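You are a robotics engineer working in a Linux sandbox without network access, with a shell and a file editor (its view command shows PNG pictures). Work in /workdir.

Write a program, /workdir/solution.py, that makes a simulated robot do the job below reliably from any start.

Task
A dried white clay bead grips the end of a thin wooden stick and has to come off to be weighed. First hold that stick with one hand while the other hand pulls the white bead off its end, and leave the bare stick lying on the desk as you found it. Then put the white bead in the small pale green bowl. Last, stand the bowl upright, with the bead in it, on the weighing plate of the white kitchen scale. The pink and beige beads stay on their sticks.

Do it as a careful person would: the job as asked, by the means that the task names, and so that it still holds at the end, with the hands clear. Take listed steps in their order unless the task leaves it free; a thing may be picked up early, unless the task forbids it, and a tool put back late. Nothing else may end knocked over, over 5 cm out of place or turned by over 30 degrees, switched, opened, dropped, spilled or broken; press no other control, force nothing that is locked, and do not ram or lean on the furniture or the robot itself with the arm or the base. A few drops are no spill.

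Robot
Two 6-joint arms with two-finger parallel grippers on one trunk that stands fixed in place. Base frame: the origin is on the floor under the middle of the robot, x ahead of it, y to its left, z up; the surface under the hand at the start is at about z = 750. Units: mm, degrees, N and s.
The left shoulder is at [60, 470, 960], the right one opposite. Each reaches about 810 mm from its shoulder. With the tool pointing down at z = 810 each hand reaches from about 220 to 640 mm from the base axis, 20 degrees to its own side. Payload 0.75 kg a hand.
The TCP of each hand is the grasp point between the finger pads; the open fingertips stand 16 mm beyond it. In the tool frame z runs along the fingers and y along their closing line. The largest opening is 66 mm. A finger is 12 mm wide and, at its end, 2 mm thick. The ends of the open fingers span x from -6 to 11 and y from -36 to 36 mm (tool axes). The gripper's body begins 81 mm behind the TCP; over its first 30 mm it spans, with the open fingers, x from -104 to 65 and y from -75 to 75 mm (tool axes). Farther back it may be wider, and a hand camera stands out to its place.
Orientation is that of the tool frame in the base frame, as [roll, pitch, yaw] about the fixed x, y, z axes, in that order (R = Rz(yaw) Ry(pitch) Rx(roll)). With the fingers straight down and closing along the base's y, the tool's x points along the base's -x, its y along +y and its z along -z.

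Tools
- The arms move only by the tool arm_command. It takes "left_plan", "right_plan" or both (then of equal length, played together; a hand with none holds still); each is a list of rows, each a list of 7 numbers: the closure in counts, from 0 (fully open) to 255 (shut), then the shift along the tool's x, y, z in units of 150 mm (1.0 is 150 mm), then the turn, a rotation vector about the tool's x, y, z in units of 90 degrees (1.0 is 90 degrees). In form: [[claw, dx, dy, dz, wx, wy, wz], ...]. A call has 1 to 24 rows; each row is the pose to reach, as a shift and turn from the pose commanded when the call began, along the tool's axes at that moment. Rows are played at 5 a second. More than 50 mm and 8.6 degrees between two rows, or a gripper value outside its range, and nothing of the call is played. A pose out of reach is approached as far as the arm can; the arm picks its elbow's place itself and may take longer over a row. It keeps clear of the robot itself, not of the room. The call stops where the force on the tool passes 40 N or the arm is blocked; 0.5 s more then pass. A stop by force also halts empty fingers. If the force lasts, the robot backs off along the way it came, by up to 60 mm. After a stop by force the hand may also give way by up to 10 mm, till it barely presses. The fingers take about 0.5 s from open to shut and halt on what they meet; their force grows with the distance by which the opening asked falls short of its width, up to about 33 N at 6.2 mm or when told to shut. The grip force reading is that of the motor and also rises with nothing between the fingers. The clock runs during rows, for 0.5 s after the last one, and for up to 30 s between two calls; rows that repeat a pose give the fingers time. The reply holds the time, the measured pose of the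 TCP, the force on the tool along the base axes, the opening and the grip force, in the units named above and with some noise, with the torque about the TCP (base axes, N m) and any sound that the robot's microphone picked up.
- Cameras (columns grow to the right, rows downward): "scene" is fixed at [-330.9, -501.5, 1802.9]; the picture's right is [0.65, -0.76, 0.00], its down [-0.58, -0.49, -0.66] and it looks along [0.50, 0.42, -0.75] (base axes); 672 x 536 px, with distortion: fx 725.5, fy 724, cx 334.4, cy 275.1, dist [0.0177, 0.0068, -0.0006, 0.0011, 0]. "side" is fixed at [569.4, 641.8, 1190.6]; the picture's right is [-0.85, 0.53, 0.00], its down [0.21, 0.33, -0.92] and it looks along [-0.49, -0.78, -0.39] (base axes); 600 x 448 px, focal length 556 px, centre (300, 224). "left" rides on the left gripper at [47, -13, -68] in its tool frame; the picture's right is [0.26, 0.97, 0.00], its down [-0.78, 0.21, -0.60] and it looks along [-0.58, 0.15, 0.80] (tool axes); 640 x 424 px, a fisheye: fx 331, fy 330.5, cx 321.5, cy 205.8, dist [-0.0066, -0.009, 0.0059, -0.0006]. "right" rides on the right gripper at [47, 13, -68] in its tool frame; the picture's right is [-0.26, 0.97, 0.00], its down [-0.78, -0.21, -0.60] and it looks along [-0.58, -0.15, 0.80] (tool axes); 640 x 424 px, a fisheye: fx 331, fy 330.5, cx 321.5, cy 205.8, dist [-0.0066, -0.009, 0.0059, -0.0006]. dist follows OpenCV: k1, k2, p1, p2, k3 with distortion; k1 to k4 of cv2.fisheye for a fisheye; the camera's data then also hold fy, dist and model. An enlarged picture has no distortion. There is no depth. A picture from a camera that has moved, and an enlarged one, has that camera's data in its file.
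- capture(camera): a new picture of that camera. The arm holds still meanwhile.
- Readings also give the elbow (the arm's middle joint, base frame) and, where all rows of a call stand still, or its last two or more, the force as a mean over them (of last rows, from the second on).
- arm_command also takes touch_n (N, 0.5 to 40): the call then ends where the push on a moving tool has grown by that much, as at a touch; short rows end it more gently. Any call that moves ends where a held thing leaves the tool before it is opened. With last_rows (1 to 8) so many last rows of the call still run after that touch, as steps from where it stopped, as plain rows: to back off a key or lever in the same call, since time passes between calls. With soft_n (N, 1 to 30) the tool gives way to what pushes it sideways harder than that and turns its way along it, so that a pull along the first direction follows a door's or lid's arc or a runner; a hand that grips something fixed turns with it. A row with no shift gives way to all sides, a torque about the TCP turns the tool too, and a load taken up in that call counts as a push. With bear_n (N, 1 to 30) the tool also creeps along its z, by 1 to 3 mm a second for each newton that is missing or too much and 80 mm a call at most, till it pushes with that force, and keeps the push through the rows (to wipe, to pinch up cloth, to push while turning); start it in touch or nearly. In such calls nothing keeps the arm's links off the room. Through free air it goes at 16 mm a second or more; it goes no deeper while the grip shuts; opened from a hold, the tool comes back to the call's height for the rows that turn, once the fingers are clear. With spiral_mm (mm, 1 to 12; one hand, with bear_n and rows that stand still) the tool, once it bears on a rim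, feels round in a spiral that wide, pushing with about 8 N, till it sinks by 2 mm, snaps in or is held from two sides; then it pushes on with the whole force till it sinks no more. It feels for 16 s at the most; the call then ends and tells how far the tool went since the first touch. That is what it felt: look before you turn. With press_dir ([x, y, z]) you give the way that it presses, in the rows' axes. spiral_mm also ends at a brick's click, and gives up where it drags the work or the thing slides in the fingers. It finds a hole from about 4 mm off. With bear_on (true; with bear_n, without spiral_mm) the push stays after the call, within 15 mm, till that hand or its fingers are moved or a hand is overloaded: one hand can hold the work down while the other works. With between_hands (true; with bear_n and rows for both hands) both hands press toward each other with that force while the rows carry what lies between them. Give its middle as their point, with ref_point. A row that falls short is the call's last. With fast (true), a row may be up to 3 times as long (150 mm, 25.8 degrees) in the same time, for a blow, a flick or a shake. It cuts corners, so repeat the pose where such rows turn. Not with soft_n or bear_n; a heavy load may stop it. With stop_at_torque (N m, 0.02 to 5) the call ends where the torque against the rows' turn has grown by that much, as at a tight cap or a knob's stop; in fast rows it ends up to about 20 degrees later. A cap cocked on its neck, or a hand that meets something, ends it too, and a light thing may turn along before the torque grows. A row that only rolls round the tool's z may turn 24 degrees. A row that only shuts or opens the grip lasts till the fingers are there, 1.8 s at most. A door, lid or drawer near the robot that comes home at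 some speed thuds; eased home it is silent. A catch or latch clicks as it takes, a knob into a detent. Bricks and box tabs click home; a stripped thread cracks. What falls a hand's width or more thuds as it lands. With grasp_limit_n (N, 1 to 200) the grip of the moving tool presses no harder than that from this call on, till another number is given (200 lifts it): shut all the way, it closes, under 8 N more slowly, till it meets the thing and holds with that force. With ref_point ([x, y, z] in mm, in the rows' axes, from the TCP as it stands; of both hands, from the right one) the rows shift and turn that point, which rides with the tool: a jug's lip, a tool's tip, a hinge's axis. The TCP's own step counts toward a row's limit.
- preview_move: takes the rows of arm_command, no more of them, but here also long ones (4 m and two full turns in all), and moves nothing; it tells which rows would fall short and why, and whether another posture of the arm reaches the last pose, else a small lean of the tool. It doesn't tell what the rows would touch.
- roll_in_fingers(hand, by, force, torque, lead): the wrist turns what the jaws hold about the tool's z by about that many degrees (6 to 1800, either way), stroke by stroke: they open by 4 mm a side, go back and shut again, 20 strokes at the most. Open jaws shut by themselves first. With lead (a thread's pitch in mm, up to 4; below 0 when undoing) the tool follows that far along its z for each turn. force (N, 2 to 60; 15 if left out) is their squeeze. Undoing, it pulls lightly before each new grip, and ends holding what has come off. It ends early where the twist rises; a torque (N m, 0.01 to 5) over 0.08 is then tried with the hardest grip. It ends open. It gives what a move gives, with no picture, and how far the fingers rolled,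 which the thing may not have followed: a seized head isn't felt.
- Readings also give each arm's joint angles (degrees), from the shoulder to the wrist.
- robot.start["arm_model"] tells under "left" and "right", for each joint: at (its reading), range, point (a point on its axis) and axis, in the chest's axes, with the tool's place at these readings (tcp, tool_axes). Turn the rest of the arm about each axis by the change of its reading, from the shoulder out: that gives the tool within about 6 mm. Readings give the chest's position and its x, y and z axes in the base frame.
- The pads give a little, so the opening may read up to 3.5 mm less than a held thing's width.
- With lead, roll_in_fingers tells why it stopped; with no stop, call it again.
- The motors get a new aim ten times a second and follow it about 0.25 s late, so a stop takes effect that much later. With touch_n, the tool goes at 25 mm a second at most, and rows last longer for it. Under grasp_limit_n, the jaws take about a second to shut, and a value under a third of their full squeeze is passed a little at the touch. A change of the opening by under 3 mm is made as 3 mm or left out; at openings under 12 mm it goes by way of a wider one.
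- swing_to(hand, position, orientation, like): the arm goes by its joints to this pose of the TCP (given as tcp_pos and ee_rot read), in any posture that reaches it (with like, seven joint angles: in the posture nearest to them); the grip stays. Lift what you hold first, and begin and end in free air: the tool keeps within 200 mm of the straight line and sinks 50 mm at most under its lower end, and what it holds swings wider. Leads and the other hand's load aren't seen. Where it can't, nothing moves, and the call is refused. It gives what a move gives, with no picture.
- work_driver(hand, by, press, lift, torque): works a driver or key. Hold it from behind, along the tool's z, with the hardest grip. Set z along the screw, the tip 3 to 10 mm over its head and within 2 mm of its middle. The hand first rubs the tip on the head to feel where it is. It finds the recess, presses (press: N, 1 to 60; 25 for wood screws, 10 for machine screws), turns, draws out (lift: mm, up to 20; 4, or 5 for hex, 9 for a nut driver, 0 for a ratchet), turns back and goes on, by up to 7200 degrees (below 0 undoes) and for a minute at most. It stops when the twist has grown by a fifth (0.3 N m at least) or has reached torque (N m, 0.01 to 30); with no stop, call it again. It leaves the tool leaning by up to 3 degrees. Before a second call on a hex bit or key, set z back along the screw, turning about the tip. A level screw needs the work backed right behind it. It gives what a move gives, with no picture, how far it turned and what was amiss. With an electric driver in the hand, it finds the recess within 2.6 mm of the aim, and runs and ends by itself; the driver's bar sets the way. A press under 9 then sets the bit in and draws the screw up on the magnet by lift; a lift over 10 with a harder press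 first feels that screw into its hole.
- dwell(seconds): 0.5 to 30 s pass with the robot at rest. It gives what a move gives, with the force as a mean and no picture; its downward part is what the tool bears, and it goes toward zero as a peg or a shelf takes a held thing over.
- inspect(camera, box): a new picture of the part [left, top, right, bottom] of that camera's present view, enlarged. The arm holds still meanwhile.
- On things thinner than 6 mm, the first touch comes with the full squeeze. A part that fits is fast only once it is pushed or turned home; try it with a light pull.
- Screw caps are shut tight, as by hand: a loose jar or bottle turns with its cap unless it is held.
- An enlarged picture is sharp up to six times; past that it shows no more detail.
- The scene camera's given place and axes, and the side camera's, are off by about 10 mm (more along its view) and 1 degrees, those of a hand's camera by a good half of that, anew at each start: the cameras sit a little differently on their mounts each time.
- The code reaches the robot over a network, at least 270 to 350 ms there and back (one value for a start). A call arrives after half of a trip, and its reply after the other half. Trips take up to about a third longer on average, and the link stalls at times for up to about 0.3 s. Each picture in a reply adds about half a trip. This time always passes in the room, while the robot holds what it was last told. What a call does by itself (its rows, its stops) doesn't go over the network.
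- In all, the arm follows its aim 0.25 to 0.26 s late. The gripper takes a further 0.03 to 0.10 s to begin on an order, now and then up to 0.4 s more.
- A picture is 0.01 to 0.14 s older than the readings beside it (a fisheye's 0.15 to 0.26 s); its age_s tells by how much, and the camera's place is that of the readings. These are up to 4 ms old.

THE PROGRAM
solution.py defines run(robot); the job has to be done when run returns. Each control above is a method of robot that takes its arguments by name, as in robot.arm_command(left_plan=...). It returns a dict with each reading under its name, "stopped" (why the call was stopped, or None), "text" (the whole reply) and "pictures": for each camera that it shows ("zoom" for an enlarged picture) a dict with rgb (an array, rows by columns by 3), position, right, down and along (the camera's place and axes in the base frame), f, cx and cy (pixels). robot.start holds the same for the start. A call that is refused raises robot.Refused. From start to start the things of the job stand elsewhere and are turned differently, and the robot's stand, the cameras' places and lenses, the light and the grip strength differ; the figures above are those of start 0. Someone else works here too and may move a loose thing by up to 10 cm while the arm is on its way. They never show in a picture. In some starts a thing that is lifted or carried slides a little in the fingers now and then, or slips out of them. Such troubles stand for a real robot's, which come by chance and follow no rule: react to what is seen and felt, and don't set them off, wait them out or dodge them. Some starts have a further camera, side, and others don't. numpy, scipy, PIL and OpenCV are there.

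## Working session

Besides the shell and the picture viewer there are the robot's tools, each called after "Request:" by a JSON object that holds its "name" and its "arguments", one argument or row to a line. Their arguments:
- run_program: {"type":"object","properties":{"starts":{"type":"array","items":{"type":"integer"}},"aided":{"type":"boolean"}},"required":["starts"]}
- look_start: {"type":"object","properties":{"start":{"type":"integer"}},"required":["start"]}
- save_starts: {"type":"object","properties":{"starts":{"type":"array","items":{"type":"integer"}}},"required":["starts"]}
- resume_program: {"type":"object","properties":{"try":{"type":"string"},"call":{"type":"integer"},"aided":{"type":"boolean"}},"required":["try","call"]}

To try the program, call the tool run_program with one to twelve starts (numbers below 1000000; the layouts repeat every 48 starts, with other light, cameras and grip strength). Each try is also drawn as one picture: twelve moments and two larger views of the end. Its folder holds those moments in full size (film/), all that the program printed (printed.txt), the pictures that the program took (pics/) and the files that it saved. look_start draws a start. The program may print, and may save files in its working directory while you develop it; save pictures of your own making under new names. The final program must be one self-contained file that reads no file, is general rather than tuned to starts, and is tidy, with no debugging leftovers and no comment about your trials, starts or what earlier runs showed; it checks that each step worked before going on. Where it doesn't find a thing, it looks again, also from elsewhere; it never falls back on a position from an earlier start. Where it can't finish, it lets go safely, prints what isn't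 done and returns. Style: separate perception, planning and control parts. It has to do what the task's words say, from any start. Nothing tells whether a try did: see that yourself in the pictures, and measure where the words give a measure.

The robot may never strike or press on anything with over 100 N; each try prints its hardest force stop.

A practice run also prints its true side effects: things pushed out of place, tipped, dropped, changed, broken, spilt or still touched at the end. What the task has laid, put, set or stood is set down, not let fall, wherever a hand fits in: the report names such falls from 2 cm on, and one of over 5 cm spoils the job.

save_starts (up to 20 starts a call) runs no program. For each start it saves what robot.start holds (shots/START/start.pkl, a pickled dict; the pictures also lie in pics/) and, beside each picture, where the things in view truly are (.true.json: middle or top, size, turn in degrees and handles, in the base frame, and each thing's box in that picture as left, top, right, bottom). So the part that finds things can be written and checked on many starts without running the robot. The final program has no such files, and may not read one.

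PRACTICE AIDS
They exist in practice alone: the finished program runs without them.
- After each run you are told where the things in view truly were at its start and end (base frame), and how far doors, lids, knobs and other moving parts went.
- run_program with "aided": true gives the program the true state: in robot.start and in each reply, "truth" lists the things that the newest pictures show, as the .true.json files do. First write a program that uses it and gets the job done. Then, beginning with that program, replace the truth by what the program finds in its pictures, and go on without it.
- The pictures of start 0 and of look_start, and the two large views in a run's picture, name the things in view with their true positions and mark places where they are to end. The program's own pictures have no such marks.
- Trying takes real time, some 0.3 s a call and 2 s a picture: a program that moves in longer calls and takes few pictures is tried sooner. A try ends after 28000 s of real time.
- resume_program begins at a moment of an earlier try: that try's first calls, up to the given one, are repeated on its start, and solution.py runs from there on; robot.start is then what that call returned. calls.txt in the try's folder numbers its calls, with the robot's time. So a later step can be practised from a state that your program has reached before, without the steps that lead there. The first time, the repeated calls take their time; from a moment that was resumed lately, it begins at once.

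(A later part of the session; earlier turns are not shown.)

Request:
{"name": "run_program", "arguments": {
  "starts": [1,2,6,7,8,9,12,39]
}}

```text
start 1: the program ran to its end; ended at 179 s after 103 calls; force stops 0; side effects: none; picture: runs/010_start1/film.png
truly, at the start (base frame, mm): white bead stick middle [333.0, 36.0, 756.0], turned -90.0 degrees; white clay bead middle [296.0, 21.0, 760.0], turned -90.0 degrees; bead bowl top [227.0, -106.0, 757.0], turned 165.0 degrees; bead bowl middle [227.0, -106.0, 767.0], turned 165.0 degrees; kitchen scale pan top [328.0, 250.0, 768.0], turned -90.0 degrees; kitchen scale tare button middle [247.0, 211.0, 769.0], slid to -0.0 (shut 0.0, open 2.0); kitchen scale middle [310.0, 250.0, 759.0], turned -90.0 degrees; blue clay ball middle [465.0, 285.0, 769.0]; clay trimming middle [455.0, -44.0, 754.0], turned -90.0 degrees; green modelling tool middle [483.0, -78.0, 756.0], turned 37.0 degrees; white work tile middle [495.0, 310.0, 753.0], turned -88.0 degrees; black clay ball middle [538.0, 275.0, 765.0]; lamp head middle [652.0, -140.0, 1115.0], turned to 15.0 degrees (shut 0.0, open 30.0); pink clay ball middle [530.0, 345.0, 768.0]; steel detail rod middle [544.0, -120.0, 756.0], turned 36.0 degrees; smooth clay boot middle [613.0, 61.0, 783.0]
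truly, at the end (base frame, mm): white bead stick middle [331.0, 32.0, 752.0], turned -68.0 degrees; white clay bead middle [326.0, 243.0, 786.0], turned -35.0 degrees; bead bowl top [327.0, 237.0, 775.0], turned -156.0 degrees; bead bowl middle [327.0, 237.0, 785.0], turned -156.0 degrees; kitchen scale pan top [328.0, 250.0, 768.0], turned -90.0 degrees; kitchen scale middle [310.0, 250.0, 759.0], turned -90.0 degrees; kitchen scale tare button middle [247.0, 211.0, 769.0], slid to -0.0 (shut 0.0, open 2.0); blue clay ball middle [465.0, 285.0, 769.0]; white work tile middle [495.0, 310.0, 753.0], turned -88.0 degrees; clear clay roller middle [495.0, 413.0, 762.0], turned -89.0 degrees; large display base middle [500.0, -460.0, 802.0], turned -90.0 degrees; tablet back key middle [545.0, -306.0, 827.0], slid to -0.0 (shut 0.0, open 1.0); tablet next key middle [557.0, -318.0, 852.0], slid to -0.0 (shut 0.0, open 1.0); turntable plate middle [500.0, -460.0, 791.0], turned to -0.0 degrees (shut 0.0, open 360.0); tablet power key middle [527.0, -287.0, 787.0], slid to -0.0 (shut 0.0, open 1.0); pink clay ball middle [530.0, 345.0, 768.0]
truly, parts that move: kitchen scale tare button slides from 0 (shut) to 2 (open) mm: -0 at the start, -0 to -0 on the way, -0 at the end; lamp head turns from 0 (shut) to 30 (open) degrees: 15 at the start, 15 to 15 on the way, 15 at the end; tablet back key slides from 0 (shut) to 1 (open) mm: -0 at the start, -0 to -0 on the way, -0 at the end; tablet next key slides from 0 (shut) to 1 (open) mm: -0 at the start, -0 to -0 on the way, -0 at the end; tablet power key slides from 0 (shut) to 1 (open) mm: -0 at the start, -0 to -0 on the way, -0 at the end; turntable plate turns from 0 (shut) to 360 (open) degrees: -0 at the start, -0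 to -0 on the way, -0 at the end

start 2: the program ran to its end; ended at 225 s after 143 calls; force stops 0; side effects: none; picture: runs/010_start2/film.png
truly, at the start (base frame, mm): white bead stick middle [333.0, -14.0, 756.0], turned -90.0 degrees; white clay bead middle [296.0, -29.0, 760.0], turned -90.0 degrees; bead bowl top [238.0, -203.0, 757.0], turned -28.0 degrees; bead bowl middle [238.0, -203.0, 767.0], turned -28.0 degrees; kitchen scale pan top [328.0, 200.0, 768.0], turned -90.0 degrees; tablet next key middle [557.0, -368.0, 852.0], slid to -0.0 (shut 0.0, open 1.0); tablet back key middle [545.0, -356.0, 827.0], slid to -0.0 (shut 0.0, open 1.0); lamp head middle [652.0, -190.0, 1115.0], turned to 15.0 degrees (shut 0.0, open 30.0); tablet power key middle [527.0, -337.0, 787.0], slid to -0.0 (shut 0.0, open 1.0); white tablet middle [608.0, -294.0, 818.0], turned -136.0 degrees; kitchen scale tare button middle [247.0, 161.0, 769.0], slid to -0.0 (shut 0.0, open 2.0); tablet holder middle [611.0, -297.0, 817.0], turned to 0.1 degrees (shut 0.0, open -45.0); steel detail rod middle [544.0, -170.0, 756.0], turned 36.0 degrees; green modelling tool middle [483.0, -128.0, 756.0], turned 37.0 degrees; kitchen scale middle [310.0, 200.0, 759.0], turned -90.0 degrees; pink tablet case middle [578.0, -262.0, 756.0], turned -136.0 degrees
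truly, at the end (base frame, mm): white bead stick middle [331.0, -14.0, 752.0], turned -69.0 degrees; white clay bead middle [318.0, 208.0, 786.0], turned -90.0 degrees; bead bowl top [317.0, 203.0, 775.0], turned 14.0 degrees; bead bowl middle [317.0, 203.0, 785.0], turned 14.0 degrees; kitchen scale pan top [328.0, 200.0, 768.0], turned -90.0 degrees; kitchen scale middle [310.0, 200.0, 759.0], turned -90.0 degrees; blue clay ball middle [465.0, 235.0, 769.0]; kitchen scale tare button middle [247.0, 161.0, 769.0], slid to -0.0 (shut 0.0, open 2.0); clear clay roller middle [495.0, 363.0, 762.0], turned -89.0 degrees; clear rolling paddle middle [465.0, 445.0, 767.0], turned -94.0 degrees; tablet back key middle [545.0, -356.0, 827.0], slid to -0.0 (shut 0.0, open 1.0); tablet next key middle [557.0, -368.0, 852.0], slid to -0.0 (shut 0.0, open 1.0); tablet power key middle [527.0, -337.0, 787.0], slid to -0.0 (shut 0.0, open 1.0); white work tile middle [495.0, 260.0, 753.0], turned -88.0 degrees; pink clay ball middle [530.0, 295.0, 768.0]; large display base middle [500.0, -510.0, 802.0], turned -90.0 degrees
truly, parts that move: tablet next key slides from 0 (shut) to 1 (open) mm: -0 at the start, -0 to -0 on the way, -0 at the end; tablet back key slides from 0 (shut) to 1 (open) mm: -0 at the start, -0 to -0 on the way, -0 at the end; lamp head turns from 0 (shut) to 30 (open) degrees: 15 at the start, 15 to 15 on the way, 15 at the end; tablet power key slides from 0 (shut) to 1 (open) mm: -0 at the start, -0 to -0 on the way, -0 at the end; kitchen scale tare button slides from 0 (shut) to 2 (open) mm: -0 at the start, -0 to -0 on the way, -0 at the end; tablet holder turns from 0 (shut) to -45 (open) degrees: 0.1 at the start, 0.1 to 0.1 on the way, 0.1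 at the end; turntable plate turns from 0 (shut) to 360 (open) degrees: -0 at the start, -0 to -0 on the way, -0 at the end
[83] While trying to stand the bowl on the scale: the bead is not in the bowl.
[89] While trying to stand the bowl on the scale: the bead is not in the bowl.
[95] While trying to stand the bowl on the scale: the bead is not in the bowl.
[101] While trying to stand the bowl on the scale: the bead is not in the bowl.

start 6: the program ran to its end; ended at 194 s after 119 calls; force stops 0; side effects: none; picture: runs/010_start6/film.png
truly, at the start (base frame, mm): white bead stick middle [333.0, 36.0, 756.0], turned -90.0 degrees; white clay bead middle [296.0, 21.0, 760.0], turned -90.0 degrees; bead bowl top [347.0, -248.0, 757.0], turned 25.0 degrees; bead bowl middle [347.0, -248.0, 767.0], turned 25.0 degrees; kitchen scale pan top [328.0, 250.0, 768.0], turned -90.0 degrees; tablet next key middle [557.0, -318.0, 852.0], slid to -0.0 (shut 0.0, open 1.0); tablet back key middle [545.0, -306.0, 827.0], slid to -0.0 (shut 0.0, open 1.0); tablet power key middle [527.0, -287.0, 787.0], slid to -0.0 (shut 0.0, open 1.0); white tablet middle [608.0, -244.0, 818.0], turned -136.0 degrees; tablet holder middle [611.0, -247.0, 817.0], turned to 0.1 degrees (shut 0.0, open -45.0); kitchen scale tare button middle [247.0, 211.0, 769.0], slid to -0.0 (shut 0.0, open 2.0); kitchen scale middle [310.0, 250.0, 759.0], turned -90.0 degrees; tablet case stand middle [624.0, -261.0, 794.0], turned to 0.0 degrees (shut 0.0, open -40.0); lamp head middle [652.0, -140.0, 1115.0], turned to 15.0 degrees (shut 0.0, open 30.0); pink tablet case middle [578.0, -212.0, 756.0], turned -136.0 degrees; steel detail rod middle [544.0, -120.0, 756.0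], turned 36.0 degrees
truly, at the end (base frame, mm): white bead stick middle [329.0, 35.0, 752.0], turned -69.0 degrees; white clay bead middle [344.0, 271.0, 786.0], turned 98.0 degrees; bead bowl top [336.0, 258.0, 775.0], turned 66.0 degrees; bead bowl middle [336.0, 258.0, 785.0], turned 66.0 degrees; kitchen scale pan top [328.0, 250.0, 768.0], turned -90.0 degrees; kitchen scale middle [310.0, 250.0, 759.0], turned -90.0 degrees; kitchen scale tare button middle [247.0, 211.0, 769.0], slid to -0.0 (shut 0.0, open 2.0); blue clay ball middle [465.0, 285.0, 769.0]; white work tile middle [495.0, 310.0, 753.0], turned -88.0 degrees; tablet back key middle [545.0, -306.0, 827.0], slid to -0.0 (shut 0.0, open 1.0); tablet next key middle [557.0, -318.0, 852.0], slid to -0.0 (shut 0.0, open 1.0); clear clay roller middle [495.0, 413.0, 762.0], turned -89.0 degrees; large display base middle [500.0, -460.0, 802.0], turned -90.0 degrees; tablet power key middle [527.0, -287.0, 787.0], slid to -0.0 (shut 0.0, open 1.0); turntable plate middle [500.0, -460.0, 791.0], turned to -0.0 degrees (shut 0.0, open 360.0); pink clay ball middle [530.0, 345.0, 768.0]
truly, parts that move: tablet next key slides from 0 (shut) to 1 (open) mm: -0 at the start, -0 to -0 on the way, -0 at the end; tablet back key slides from 0 (shut) to 1 (open) mm: -0 at the start, -0 to -0 on the way, -0 at the end; tablet power key slides from 0 (shut) to 1 (open) mm: -0 at the start, -0 to -0 on the way, -0 at the end; tablet holder turns from 0 (shut) to -45 (open) degrees: 0.1 at the start, 0.1 to 0.1 on the way, 0.1 at the end; kitchen scale tare button slides from 0 (shut) to 2 (open) mm: -0 at the start, -0 to -0 on the way, -0 at the end; tablet case stand turns from 0 (shut) to -40 (open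) degrees: 0 at the start, 0 to 0 on the way, 0 at the end; lamp head turns from 0 (shut) to 30 (open) degrees: 15 at the start, 15 to 15 on the way, 15 at the end; turntable plate turns from 0 (shut) to 360 (open) degrees: -0 at the start, -0 to -0 on the way, -0 at the end

start 7: the program ran to its end; ended at 200 s after 120 calls; force stops 0; side effects: none; picture: runs/010_start7/film.png
truly, at the start (base frame, mm): white bead stick middle [333.0, -14.0, 756.0], turned -90.0 degrees; white clay bead middle [296.0, -29.0, 760.0], turned -90.0 degrees; bead bowl top [241.0, -247.0, 757.0], turned 52.0 degrees; bead bowl middle [241.0, -247.0, 767.0], turned 52.0 degrees; kitchen scale pan top [328.0, 200.0, 768.0], turned -90.0 degrees; tablet next key middle [557.0, -368.0, 852.0], slid to -0.0 (shut 0.0, open 1.0); tablet back key middle [545.0, -356.0, 827.0], slid to -0.0 (shut 0.0, open 1.0); lamp head middle [652.0, -190.0, 1115.0], turned to 15.0 degrees (shut 0.0, open 30.0); kitchen scale tare button middle [247.0, 161.0, 769.0], slid to -0.0 (shut 0.0, open 2.0); tablet power key middle [527.0, -337.0, 787.0], slid to -0.0 (shut 0.0, open 1.0); kitchen scale middle [310.0, 200.0, 759.0], turned -90.0 degrees; white tablet middle [608.0, -294.0, 818.0], turned -136.0 degrees; tablet holder middle [611.0, -297.0, 817.0], turned to 0.1 degrees (shut 0.0, open -45.0); large display base middle [500.0, -510.0, 802.0], turned -90.0 degrees; tablet case stand middle [624.0, -311.0, 794.0], turned to 0.0 degrees (shut 0.0, open -40.0); turntable plate middle [500.0, -510.0, 791.0], turned to -0.0 degrees (shut 0.0, open 360.0)
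truly, at the end (base frame, mm): white bead stick middle [332.0, -14.0, 752.0], turned -69.0 degrees; white clay bead middle [339.0, 224.0, 785.0], turned -28.0 degrees; bead bowl top [335.0, 209.0, 775.0], turned 116.0 degrees; bead bowl middle [335.0, 209.0, 785.0], turned 116.0 degrees; kitchen scale pan top [328.0, 200.0, 768.0], turned -90.0 degrees; kitchen scale middle [310.0, 200.0, 759.0], turned -90.0 degrees; kitchen scale tare button middle [247.0, 161.0, 769.0], slid to -0.0 (shut 0.0, open 2.0); blue clay ball middle [465.0, 235.0, 769.0]; clear clay roller middle [495.0, 363.0, 762.0], turned -89.0 degrees; clear rolling paddle middle [465.0, 445.0, 767.0], turned -94.0 degrees; tablet back key middle [545.0, -356.0, 827.0], slid to -0.0 (shut 0.0, open 1.0); tablet next key middle [557.0, -368.0, 852.0], slid to -0.0 (shut 0.0, open 1.0); tablet power key middle [527.0, -337.0, 787.0], slid to -0.0 (shut 0.0, open 1.0); white work tile middle [495.0, 260.0, 753.0], turned -88.0 degrees; pink clay ball middle [530.0, 295.0, 768.0]; large display base middle [500.0, -510.0, 802.0], turned -90.0 degrees
truly, parts that move: tablet next key slides from 0 (shut) to 1 (open) mm: -0 at the start, -0 to -0 on the way, -0 at the end; tablet back key slides from 0 (shut) to 1 (open) mm: -0 at the start, -0 to -0 on the way, -0 at the end; lamp head turns from 0 (shut) to 30 (open) degrees: 15 at the start, 15 to 15 on the way, 15 at the end; kitchen scale tare button slides from 0 (shut) to 2 (open) mm: -0 at the start, -0 to -0 on the way, -0 at the end; tablet power key slides from 0 (shut) to 1 (open) mm: -0 at the start, -0 to -0 on the way, -0 at the end; tablet holder turns from 0 (shut) to -45 (open) degrees: 0.1 at the start, 0.1 to 0.1 on the way, 0.1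 at the end; tablet case stand turns from 0 (shut) to -40 (open) degrees: 0 at the start, 0 to 0 on the way, 0 at the end; turntable plate turns from 0 (shut) to 360 (open) degrees: -0 at the start, -0 to -0 on the way, -0 at the end

start 8: the program ran to its end; ended at 198 s after 124 calls; force stops 0; side effects: none; picture: runs/010_start8/film.png
truly, at the start (base frame, mm): white bead stick middle [333.0, 86.0, 756.0], turned -90.0 degrees; white clay bead middle [296.0, 71.0, 760.0], turned -90.0 degrees; bead bowl top [327.0, -205.0, 757.0], turned 73.0 degrees; bead bowl middle [327.0, -205.0, 767.0], turned 73.0 degrees; kitchen scale pan top [328.0, 300.0, 768.0], turned -90.0 degrees; tablet next key middle [557.0, -268.0, 852.0], slid to -0.0 (shut 0.0, open 1.0); tablet back key middle [545.0, -256.0, 827.0], slid to -0.0 (shut 0.0, open 1.0); tablet power key middle [527.0, -237.0, 787.0], slid to -0.0 (shut 0.0, open 1.0); green modelling tool middle [483.0, -28.0, 756.0], turned 37.0 degrees; steel detail rod middle [544.0, -70.0, 756.0], turned 36.0 degrees; white tablet middle [608.0, -194.0, 818.0], turned -136.0 degrees; clay trimming middle [455.0, 6.0, 754.0], turned -90.0 degrees; tablet holder middle [611.0, -197.0, 817.0], turned to 0.1 degrees (shut 0.0, open -45.0); kitchen scale middle [310.0, 300.0, 759.0], turned -90.0 degrees; kitchen scale tare button middle [247.0, 261.0, 769.0], slid to -0.0 (shut 0.0, open 2.0); pink tablet case middle [578.0, -162.0, 756.0], turned -136.0 degrees
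truly, at the end (base frame, mm): white bead stick middle [333.0, 85.0, 752.0], turned -69.0 degrees; white clay bead middle [291.0, 287.0, 785.0], turned 69.0 degrees; bead bowl top [291.0, 304.0, 775.0], turned 94.0 degrees; bead bowl middle [291.0, 304.0, 785.0], turned 94.0 degrees; kitchen scale pan top [328.0, 300.0, 768.0], turned -90.0 degrees; kitchen scale middle [310.0, 300.0, 759.0], turned -90.0 degrees; kitchen scale tare button middle [247.0, 261.0, 769.0], slid to -0.0 (shut 0.0, open 2.0); blue clay ball middle [465.0, 335.0, 769.0]; large display base middle [500.0, -410.0, 802.0], turned -90.0 degrees; turntable plate middle [500.0, -410.0, 791.0], turned to -0.0 degrees (shut 0.0, open 360.0); white work tile middle [495.0, 360.0, 753.0], turned -88.0 degrees; tablet next key middle [557.0, -268.0, 852.0], slid to -0.0 (shut 0.0, open 1.0); tablet back key middle [545.0, -256.0, 827.0], slid to -0.0 (shut 0.0, open 1.0); modelling turntable middle [500.0, -410.0, 766.0], turned -90.0 degrees; pink clay ball middle [530.0, 395.0, 768.0]; clear clay roller middle [495.0, 463.0, 762.0], turned -89.0 degrees
truly, parts that move: tablet next key slides from 0 (shut) to 1 (open) mm: -0 at the start, -0 to -0 on the way, -0 at the end; tablet back key slides from 0 (shut) to 1 (open) mm: -0 at the start, -0 to -0 on the way, -0 at the end; tablet power key slides from 0 (shut) to 1 (open) mm: -0 at the start, -0 to -0 on the way, -0 at the end; tablet holder turns from 0 (shut) to -45 (open) degrees: 0.1 at the start, 0.1 to 0.1 on the way, 0.1 at the end; kitchen scale tare button slides from 0 (shut) to 2 (open) mm: -0 at the start, -0 to -0 on the way, -0 at the end; turntable plate turns from 0 (shut) to 360 (open) degrees: -0 at the start, -0 to -0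 on the way, -0 at the end

start 9: the program ran to its end; ended at 202 s after 119 calls; force stops 0; side effects: none; picture: runs/010_start9/film.png
truly, at the start (base frame, mm): white bead stick middle [483.0, -14.0, 756.0], turned -90.0 degrees; white clay bead middle [446.0, -29.0, 760.0], turned -90.0 degrees; bead bowl top [379.0, -151.0, 757.0], turned -130.0 degrees; bead bowl middle [379.0, -151.0, 767.0], turned -130.0 degrees; kitchen scale pan top [478.0, 200.0, 768.0], turned -90.0 degrees; kitchen scale tare button middle [397.0, 161.0, 769.0], slid to -0.0 (shut 0.0, open 2.0); kitchen scale middle [460.0, 200.0, 759.0], turned -90.0 degrees
truly, at the end (base frame, mm): white bead stick middle [483.0, -19.0, 752.0], turned -71.0 degrees; white clay bead middle [471.0, 209.0, 786.0], turned -18.0 degrees; bead bowl top [483.0, 201.0, 775.0], turned -92.0 degrees; bead bowl middle [483.0, 201.0, 785.0], turned -92.0 degrees; kitchen scale pan top [478.0, 200.0, 768.0], turned -90.0 degrees; kitchen scale tare button middle [397.0, 161.0, 769.0], slid to -0.0 (shut 0.0, open 2.0); kitchen scale middle [460.0, 200.0, 759.0], turned -90.0 degrees; blue clay ball middle [615.0, 235.0, 769.0]; striped work cloth middle [414.0, 632.0, 752.0], its own corners [[300.0, 728.0, 751.0], [314.0, 525.0, 751.0], [523.0, 542.0, 751.0], [506.0, 744.0, 753.0]], 94% lying open; clear rolling paddle middle [615.0, 445.0, 767.0], turned -94.0 degrees; clear clay roller middle [645.0, 363.0, 762.0], turned -89.0 degrees; white work tile middle [645.0, 260.0, 753.0], turned -88.0 degrees; tablet power key middle [677.0, -337.0, 787.0], slid to -0.0 (shut 0.0, open 1.0); offcut tub lid middle [610.0, 555.0, 792.0], turned -82.0 degrees; tablet back key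 middle [695.0, -356.0, 827.0], slid to -0.0 (shut 0.0, open 1.0); turntable plate middle [650.0, -510.0, 791.0], turned to -0.0 degrees (shut 0.0, open 360.0)
truly, parts that move: kitchen scale tare button slides from 0 (shut) to 2 (open) mm: -0 at the start, -0 to -0 on the way, -0 at the end; tablet power key slides from 0 (shut) to 1 (open) mm: -0 at the start, -0 to -0 on the way, -0 at the end; tablet back key slides from 0 (shut) to 1 (open) mm: -0 at the start, -0 to -0 on the way, -0 at the end; turntable plate turns from 0 (shut) to 360 (open) degrees: -0 at the start, -0 to -0 on the way, -0 at the end

start 12: the program ran to its end; ended at 205 s after 126 calls; force stops 0; side effects: none; picture: runs/010_start12/film.png
truly, at the start (base frame, mm): white bead stick middle [333.0, 86.0, 756.0], turned -90.0 degrees; white clay bead middle [296.0, 71.0, 760.0], turned -90.0 degrees; bead bowl top [277.0, -229.0, 757.0], turned -41.0 degrees; bead bowl middle [277.0, -229.0, 767.0], turned -41.0 degrees; kitchen scale pan top [328.0, 300.0, 768.0], turned -90.0 degrees; blue clay ball middle [465.0, 335.0, 769.0]; kitchen scale middle [310.0, 300.0, 759.0], turned -90.0 degrees; pointed clay offcut middle [485.0, 71.0, 755.0]; black clay ball middle [538.0, 325.0, 765.0]; kitchen scale tare button middle [247.0, 261.0, 769.0], slid to -0.0 (shut 0.0, open 2.0); white work tile middle [495.0, 360.0, 753.0], turned -88.0 degrees; smooth clay boot middle [613.0, 111.0, 783.0]; pink clay bead middle [670.0, 142.0, 837.0], turned -108.0 degrees; beige clay bead middle [686.0, 188.0, 837.0], turned -108.0 degrees; pink clay ball middle [530.0, 395.0, 768.0]; clay trimming middle [455.0, 6.0, 754.0], turned -90.0 degrees
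truly, at the end (base frame, mm): white bead stick middle [332.0, 85.0, 752.0], turned -68.0 degrees; white clay bead middle [330.0, 309.0, 786.0], turned -170.0 degrees; bead bowl top [334.0, 298.0, 775.0], turned 15.0 degrees; bead bowl middle [334.0, 298.0, 785.0], turned 15.0 degrees; kitchen scale pan top [328.0, 300.0, 768.0], turned -90.0 degrees; kitchen scale middle [310.0, 300.0, 759.0], turned -90.0 degrees; kitchen scale tare button middle [247.0, 261.0, 769.0], slid to -0.0 (shut 0.0, open 2.0); blue clay ball middle [465.0, 335.0, 769.0]; large display base middle [500.0, -410.0, 802.0], turned -90.0 degrees; turntable plate middle [500.0, -410.0, 791.0], turned to -0.0 degrees (shut 0.0, open 360.0); white work tile middle [495.0, 360.0, 753.0], turned -88.0 degrees; tablet next key middle [557.0, -268.0, 852.0], slid to -0.0 (shut 0.0, open 1.0); modelling turntable middle [500.0, -410.0, 766.0], turned -90.0 degrees; tablet back key middle [545.0, -256.0, 827.0], slid to -0.0 (shut 0.0, open 1.0); clear clay roller middle [495.0, 463.0, 762.0], turned -89.0 degrees; pink clay ball middle [530.0, 395.0, 768.0]
truly, parts that move: kitchen scale tare button slides from 0 (shut) to 2 (open) mm: -0 at the start, -0 to -0 on the way, -0 at the end; tablet back key slides from 0 (shut) to 1 (open) mm: -0 at the start, -0 to -0 on the way, -0 at the end; tablet power key slides from 0 (shut) to 1 (open) mm: -0 at the start, -0 to -0 on the way, -0 at the end; tablet next key slides from 0 (shut) to 1 (open) mm: -0 at the start, -0 to -0 on the way, -0 at the end; turntable plate turns from 0 (shut) to 360 (open) degrees: -0 at the start, -0 to -0 on the way, -0 at the end

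start 39: the program ran to its end; ended at 164 s after 98 calls; force stops 0; side effects: none; picture: runs/010_start39/film.png
truly, at the start (base frame, mm): white bead stick middle [333.0, 86.0, 756.0], turned -90.0 degrees; white clay bead middle [296.0, 71.0, 760.0], turned -90.0 degrees; bead bowl top [223.0, -22.0, 757.0], turned 64.0 degrees; bead bowl middle [223.0, -22.0, 767.0], turned 64.0 degrees; kitchen scale pan top [328.0, 300.0, 768.0], turned -90.0 degrees; large display base middle [500.0, -410.0, 802.0], turned -90.0 degrees; turntable plate middle [500.0, -410.0, 791.0], turned to -0.0 degrees (shut 0.0, open 360.0); kitchen scale middle [310.0, 300.0, 759.0], turned -90.0 degrees; pink paint pan middle [450.0, -535.0, 756.0], turned -90.0 degrees; kitchen scale tare button middle [247.0, 261.0, 769.0], slid to -0.0 (shut 0.0, open 2.0); blue clay ball middle [465.0, 335.0, 769.0]; modelling turntable middle [500.0, -410.0, 766.0], turned -90.0 degrees; blue paint pan middle [450.0, -600.0, 756.0], turned -90.0 degrees; tablet next key middle [557.0, -268.0, 852.0], slid to -0.0 (shut 0.0, open 1.0); white work tile middle [495.0, 360.0, 753.0], turned -88.0 degrees; black clay ball middle [538.0, 325.0, 765.0]
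truly, at the end (base frame, mm): white bead stick middle [334.0, 84.0, 752.0], turned -69.0 degrees; white clay bead middle [335.0, 316.0, 785.0], turned -112.0 degrees; bead bowl top [337.0, 301.0, 775.0], turned 107.0 degrees; bead bowl middle [337.0, 301.0, 785.0], turned 107.0 degrees; kitchen scale pan top [328.0, 300.0, 768.0], turned -90.0 degrees; kitchen scale middle [310.0, 300.0, 759.0], turned -90.0 degrees; kitchen scale tare button middle [247.0, 261.0, 769.0], slid to -0.0 (shut 0.0, open 2.0); blue clay ball middle [465.0, 335.0, 769.0]; large display base middle [500.0, -410.0, 802.0], turned -90.0 degrees; turntable plate middle [500.0, -410.0, 791.0], turned to -0.0 degrees (shut 0.0, open 360.0); white work tile middle [495.0, 360.0, 753.0], turned -88.0 degrees; modelling turntable middle [500.0, -410.0, 766.0], turned -90.0 degrees; tablet next key middle [557.0, -268.0, 852.0], slid to -0.0 (shut 0.0, open 1.0); tablet back key middle [545.0, -256.0, 827.0], slid to -0.0 (shut 0.0, open 1.0); clear clay roller middle [495.0, 463.0, 762.0], turned -89.0 degrees; pink clay ball middle [530.0, 395.0, 768.0]
truly, parts that move: turntable plate turns from 0 (shut) to 360 (open) degrees: -0 at the start, -0 to -0 on the way, -0 at the end; kitchen scale tare button slides from 0 (shut) to 2 (open) mm: -0 at the start, -0 to -0 on the way, -0 at the end; tablet next key slides from 0 (shut) to 1 (open) mm: -0 at the start, -0 to -0 on the way, -0 at the end; tablet back key slides from 0 (shut) to 1 (open) mm: -0 at the start, -0 to -0 on the way, -0 at the end; tablet power key slides from 0 (shut) to 1 (open) mm: -0 at the start, -0 to -0 on the way, -0 at the end
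```

```bash
cd /workdir; ls; ls runs; wc -l src/*.py; cat mk.sh
```

```text
dev
mk.sh
mont.py
pics
runs
shots
solution.py
src
src_v1
start0
summ.py
004_start0
005_start0
005_start1
006_start12
006_start15
006_start2
006_start39
006_start7
006_start9
007_start0
008_start0
009_start1
009_start10
009_start11
009_start12
009_start2
009_start3
009_start4
009_start5
009_start6
009_start7
009_start8
009_start9
010_start1
010_start12
010_start2
010_start39
010_start6
010_start7
010_start8
010_start9
   85 src/a_head.py
  413 src/b_see.py
  212 src/c_plan.py
  162 src/d_control.py
  103 src/e_scout.py
  369 src/f_job.py
 1344 total
#!/bin/bash
# mk.sh [debug]
cd /workdir
if [ "$1" = debug ]; then cat src/*.py dev/debug.py $2 > solution.py; else cat src/*.py > solution.py; fi
python3 -c "import solution" && wc -l solution.py; date
```

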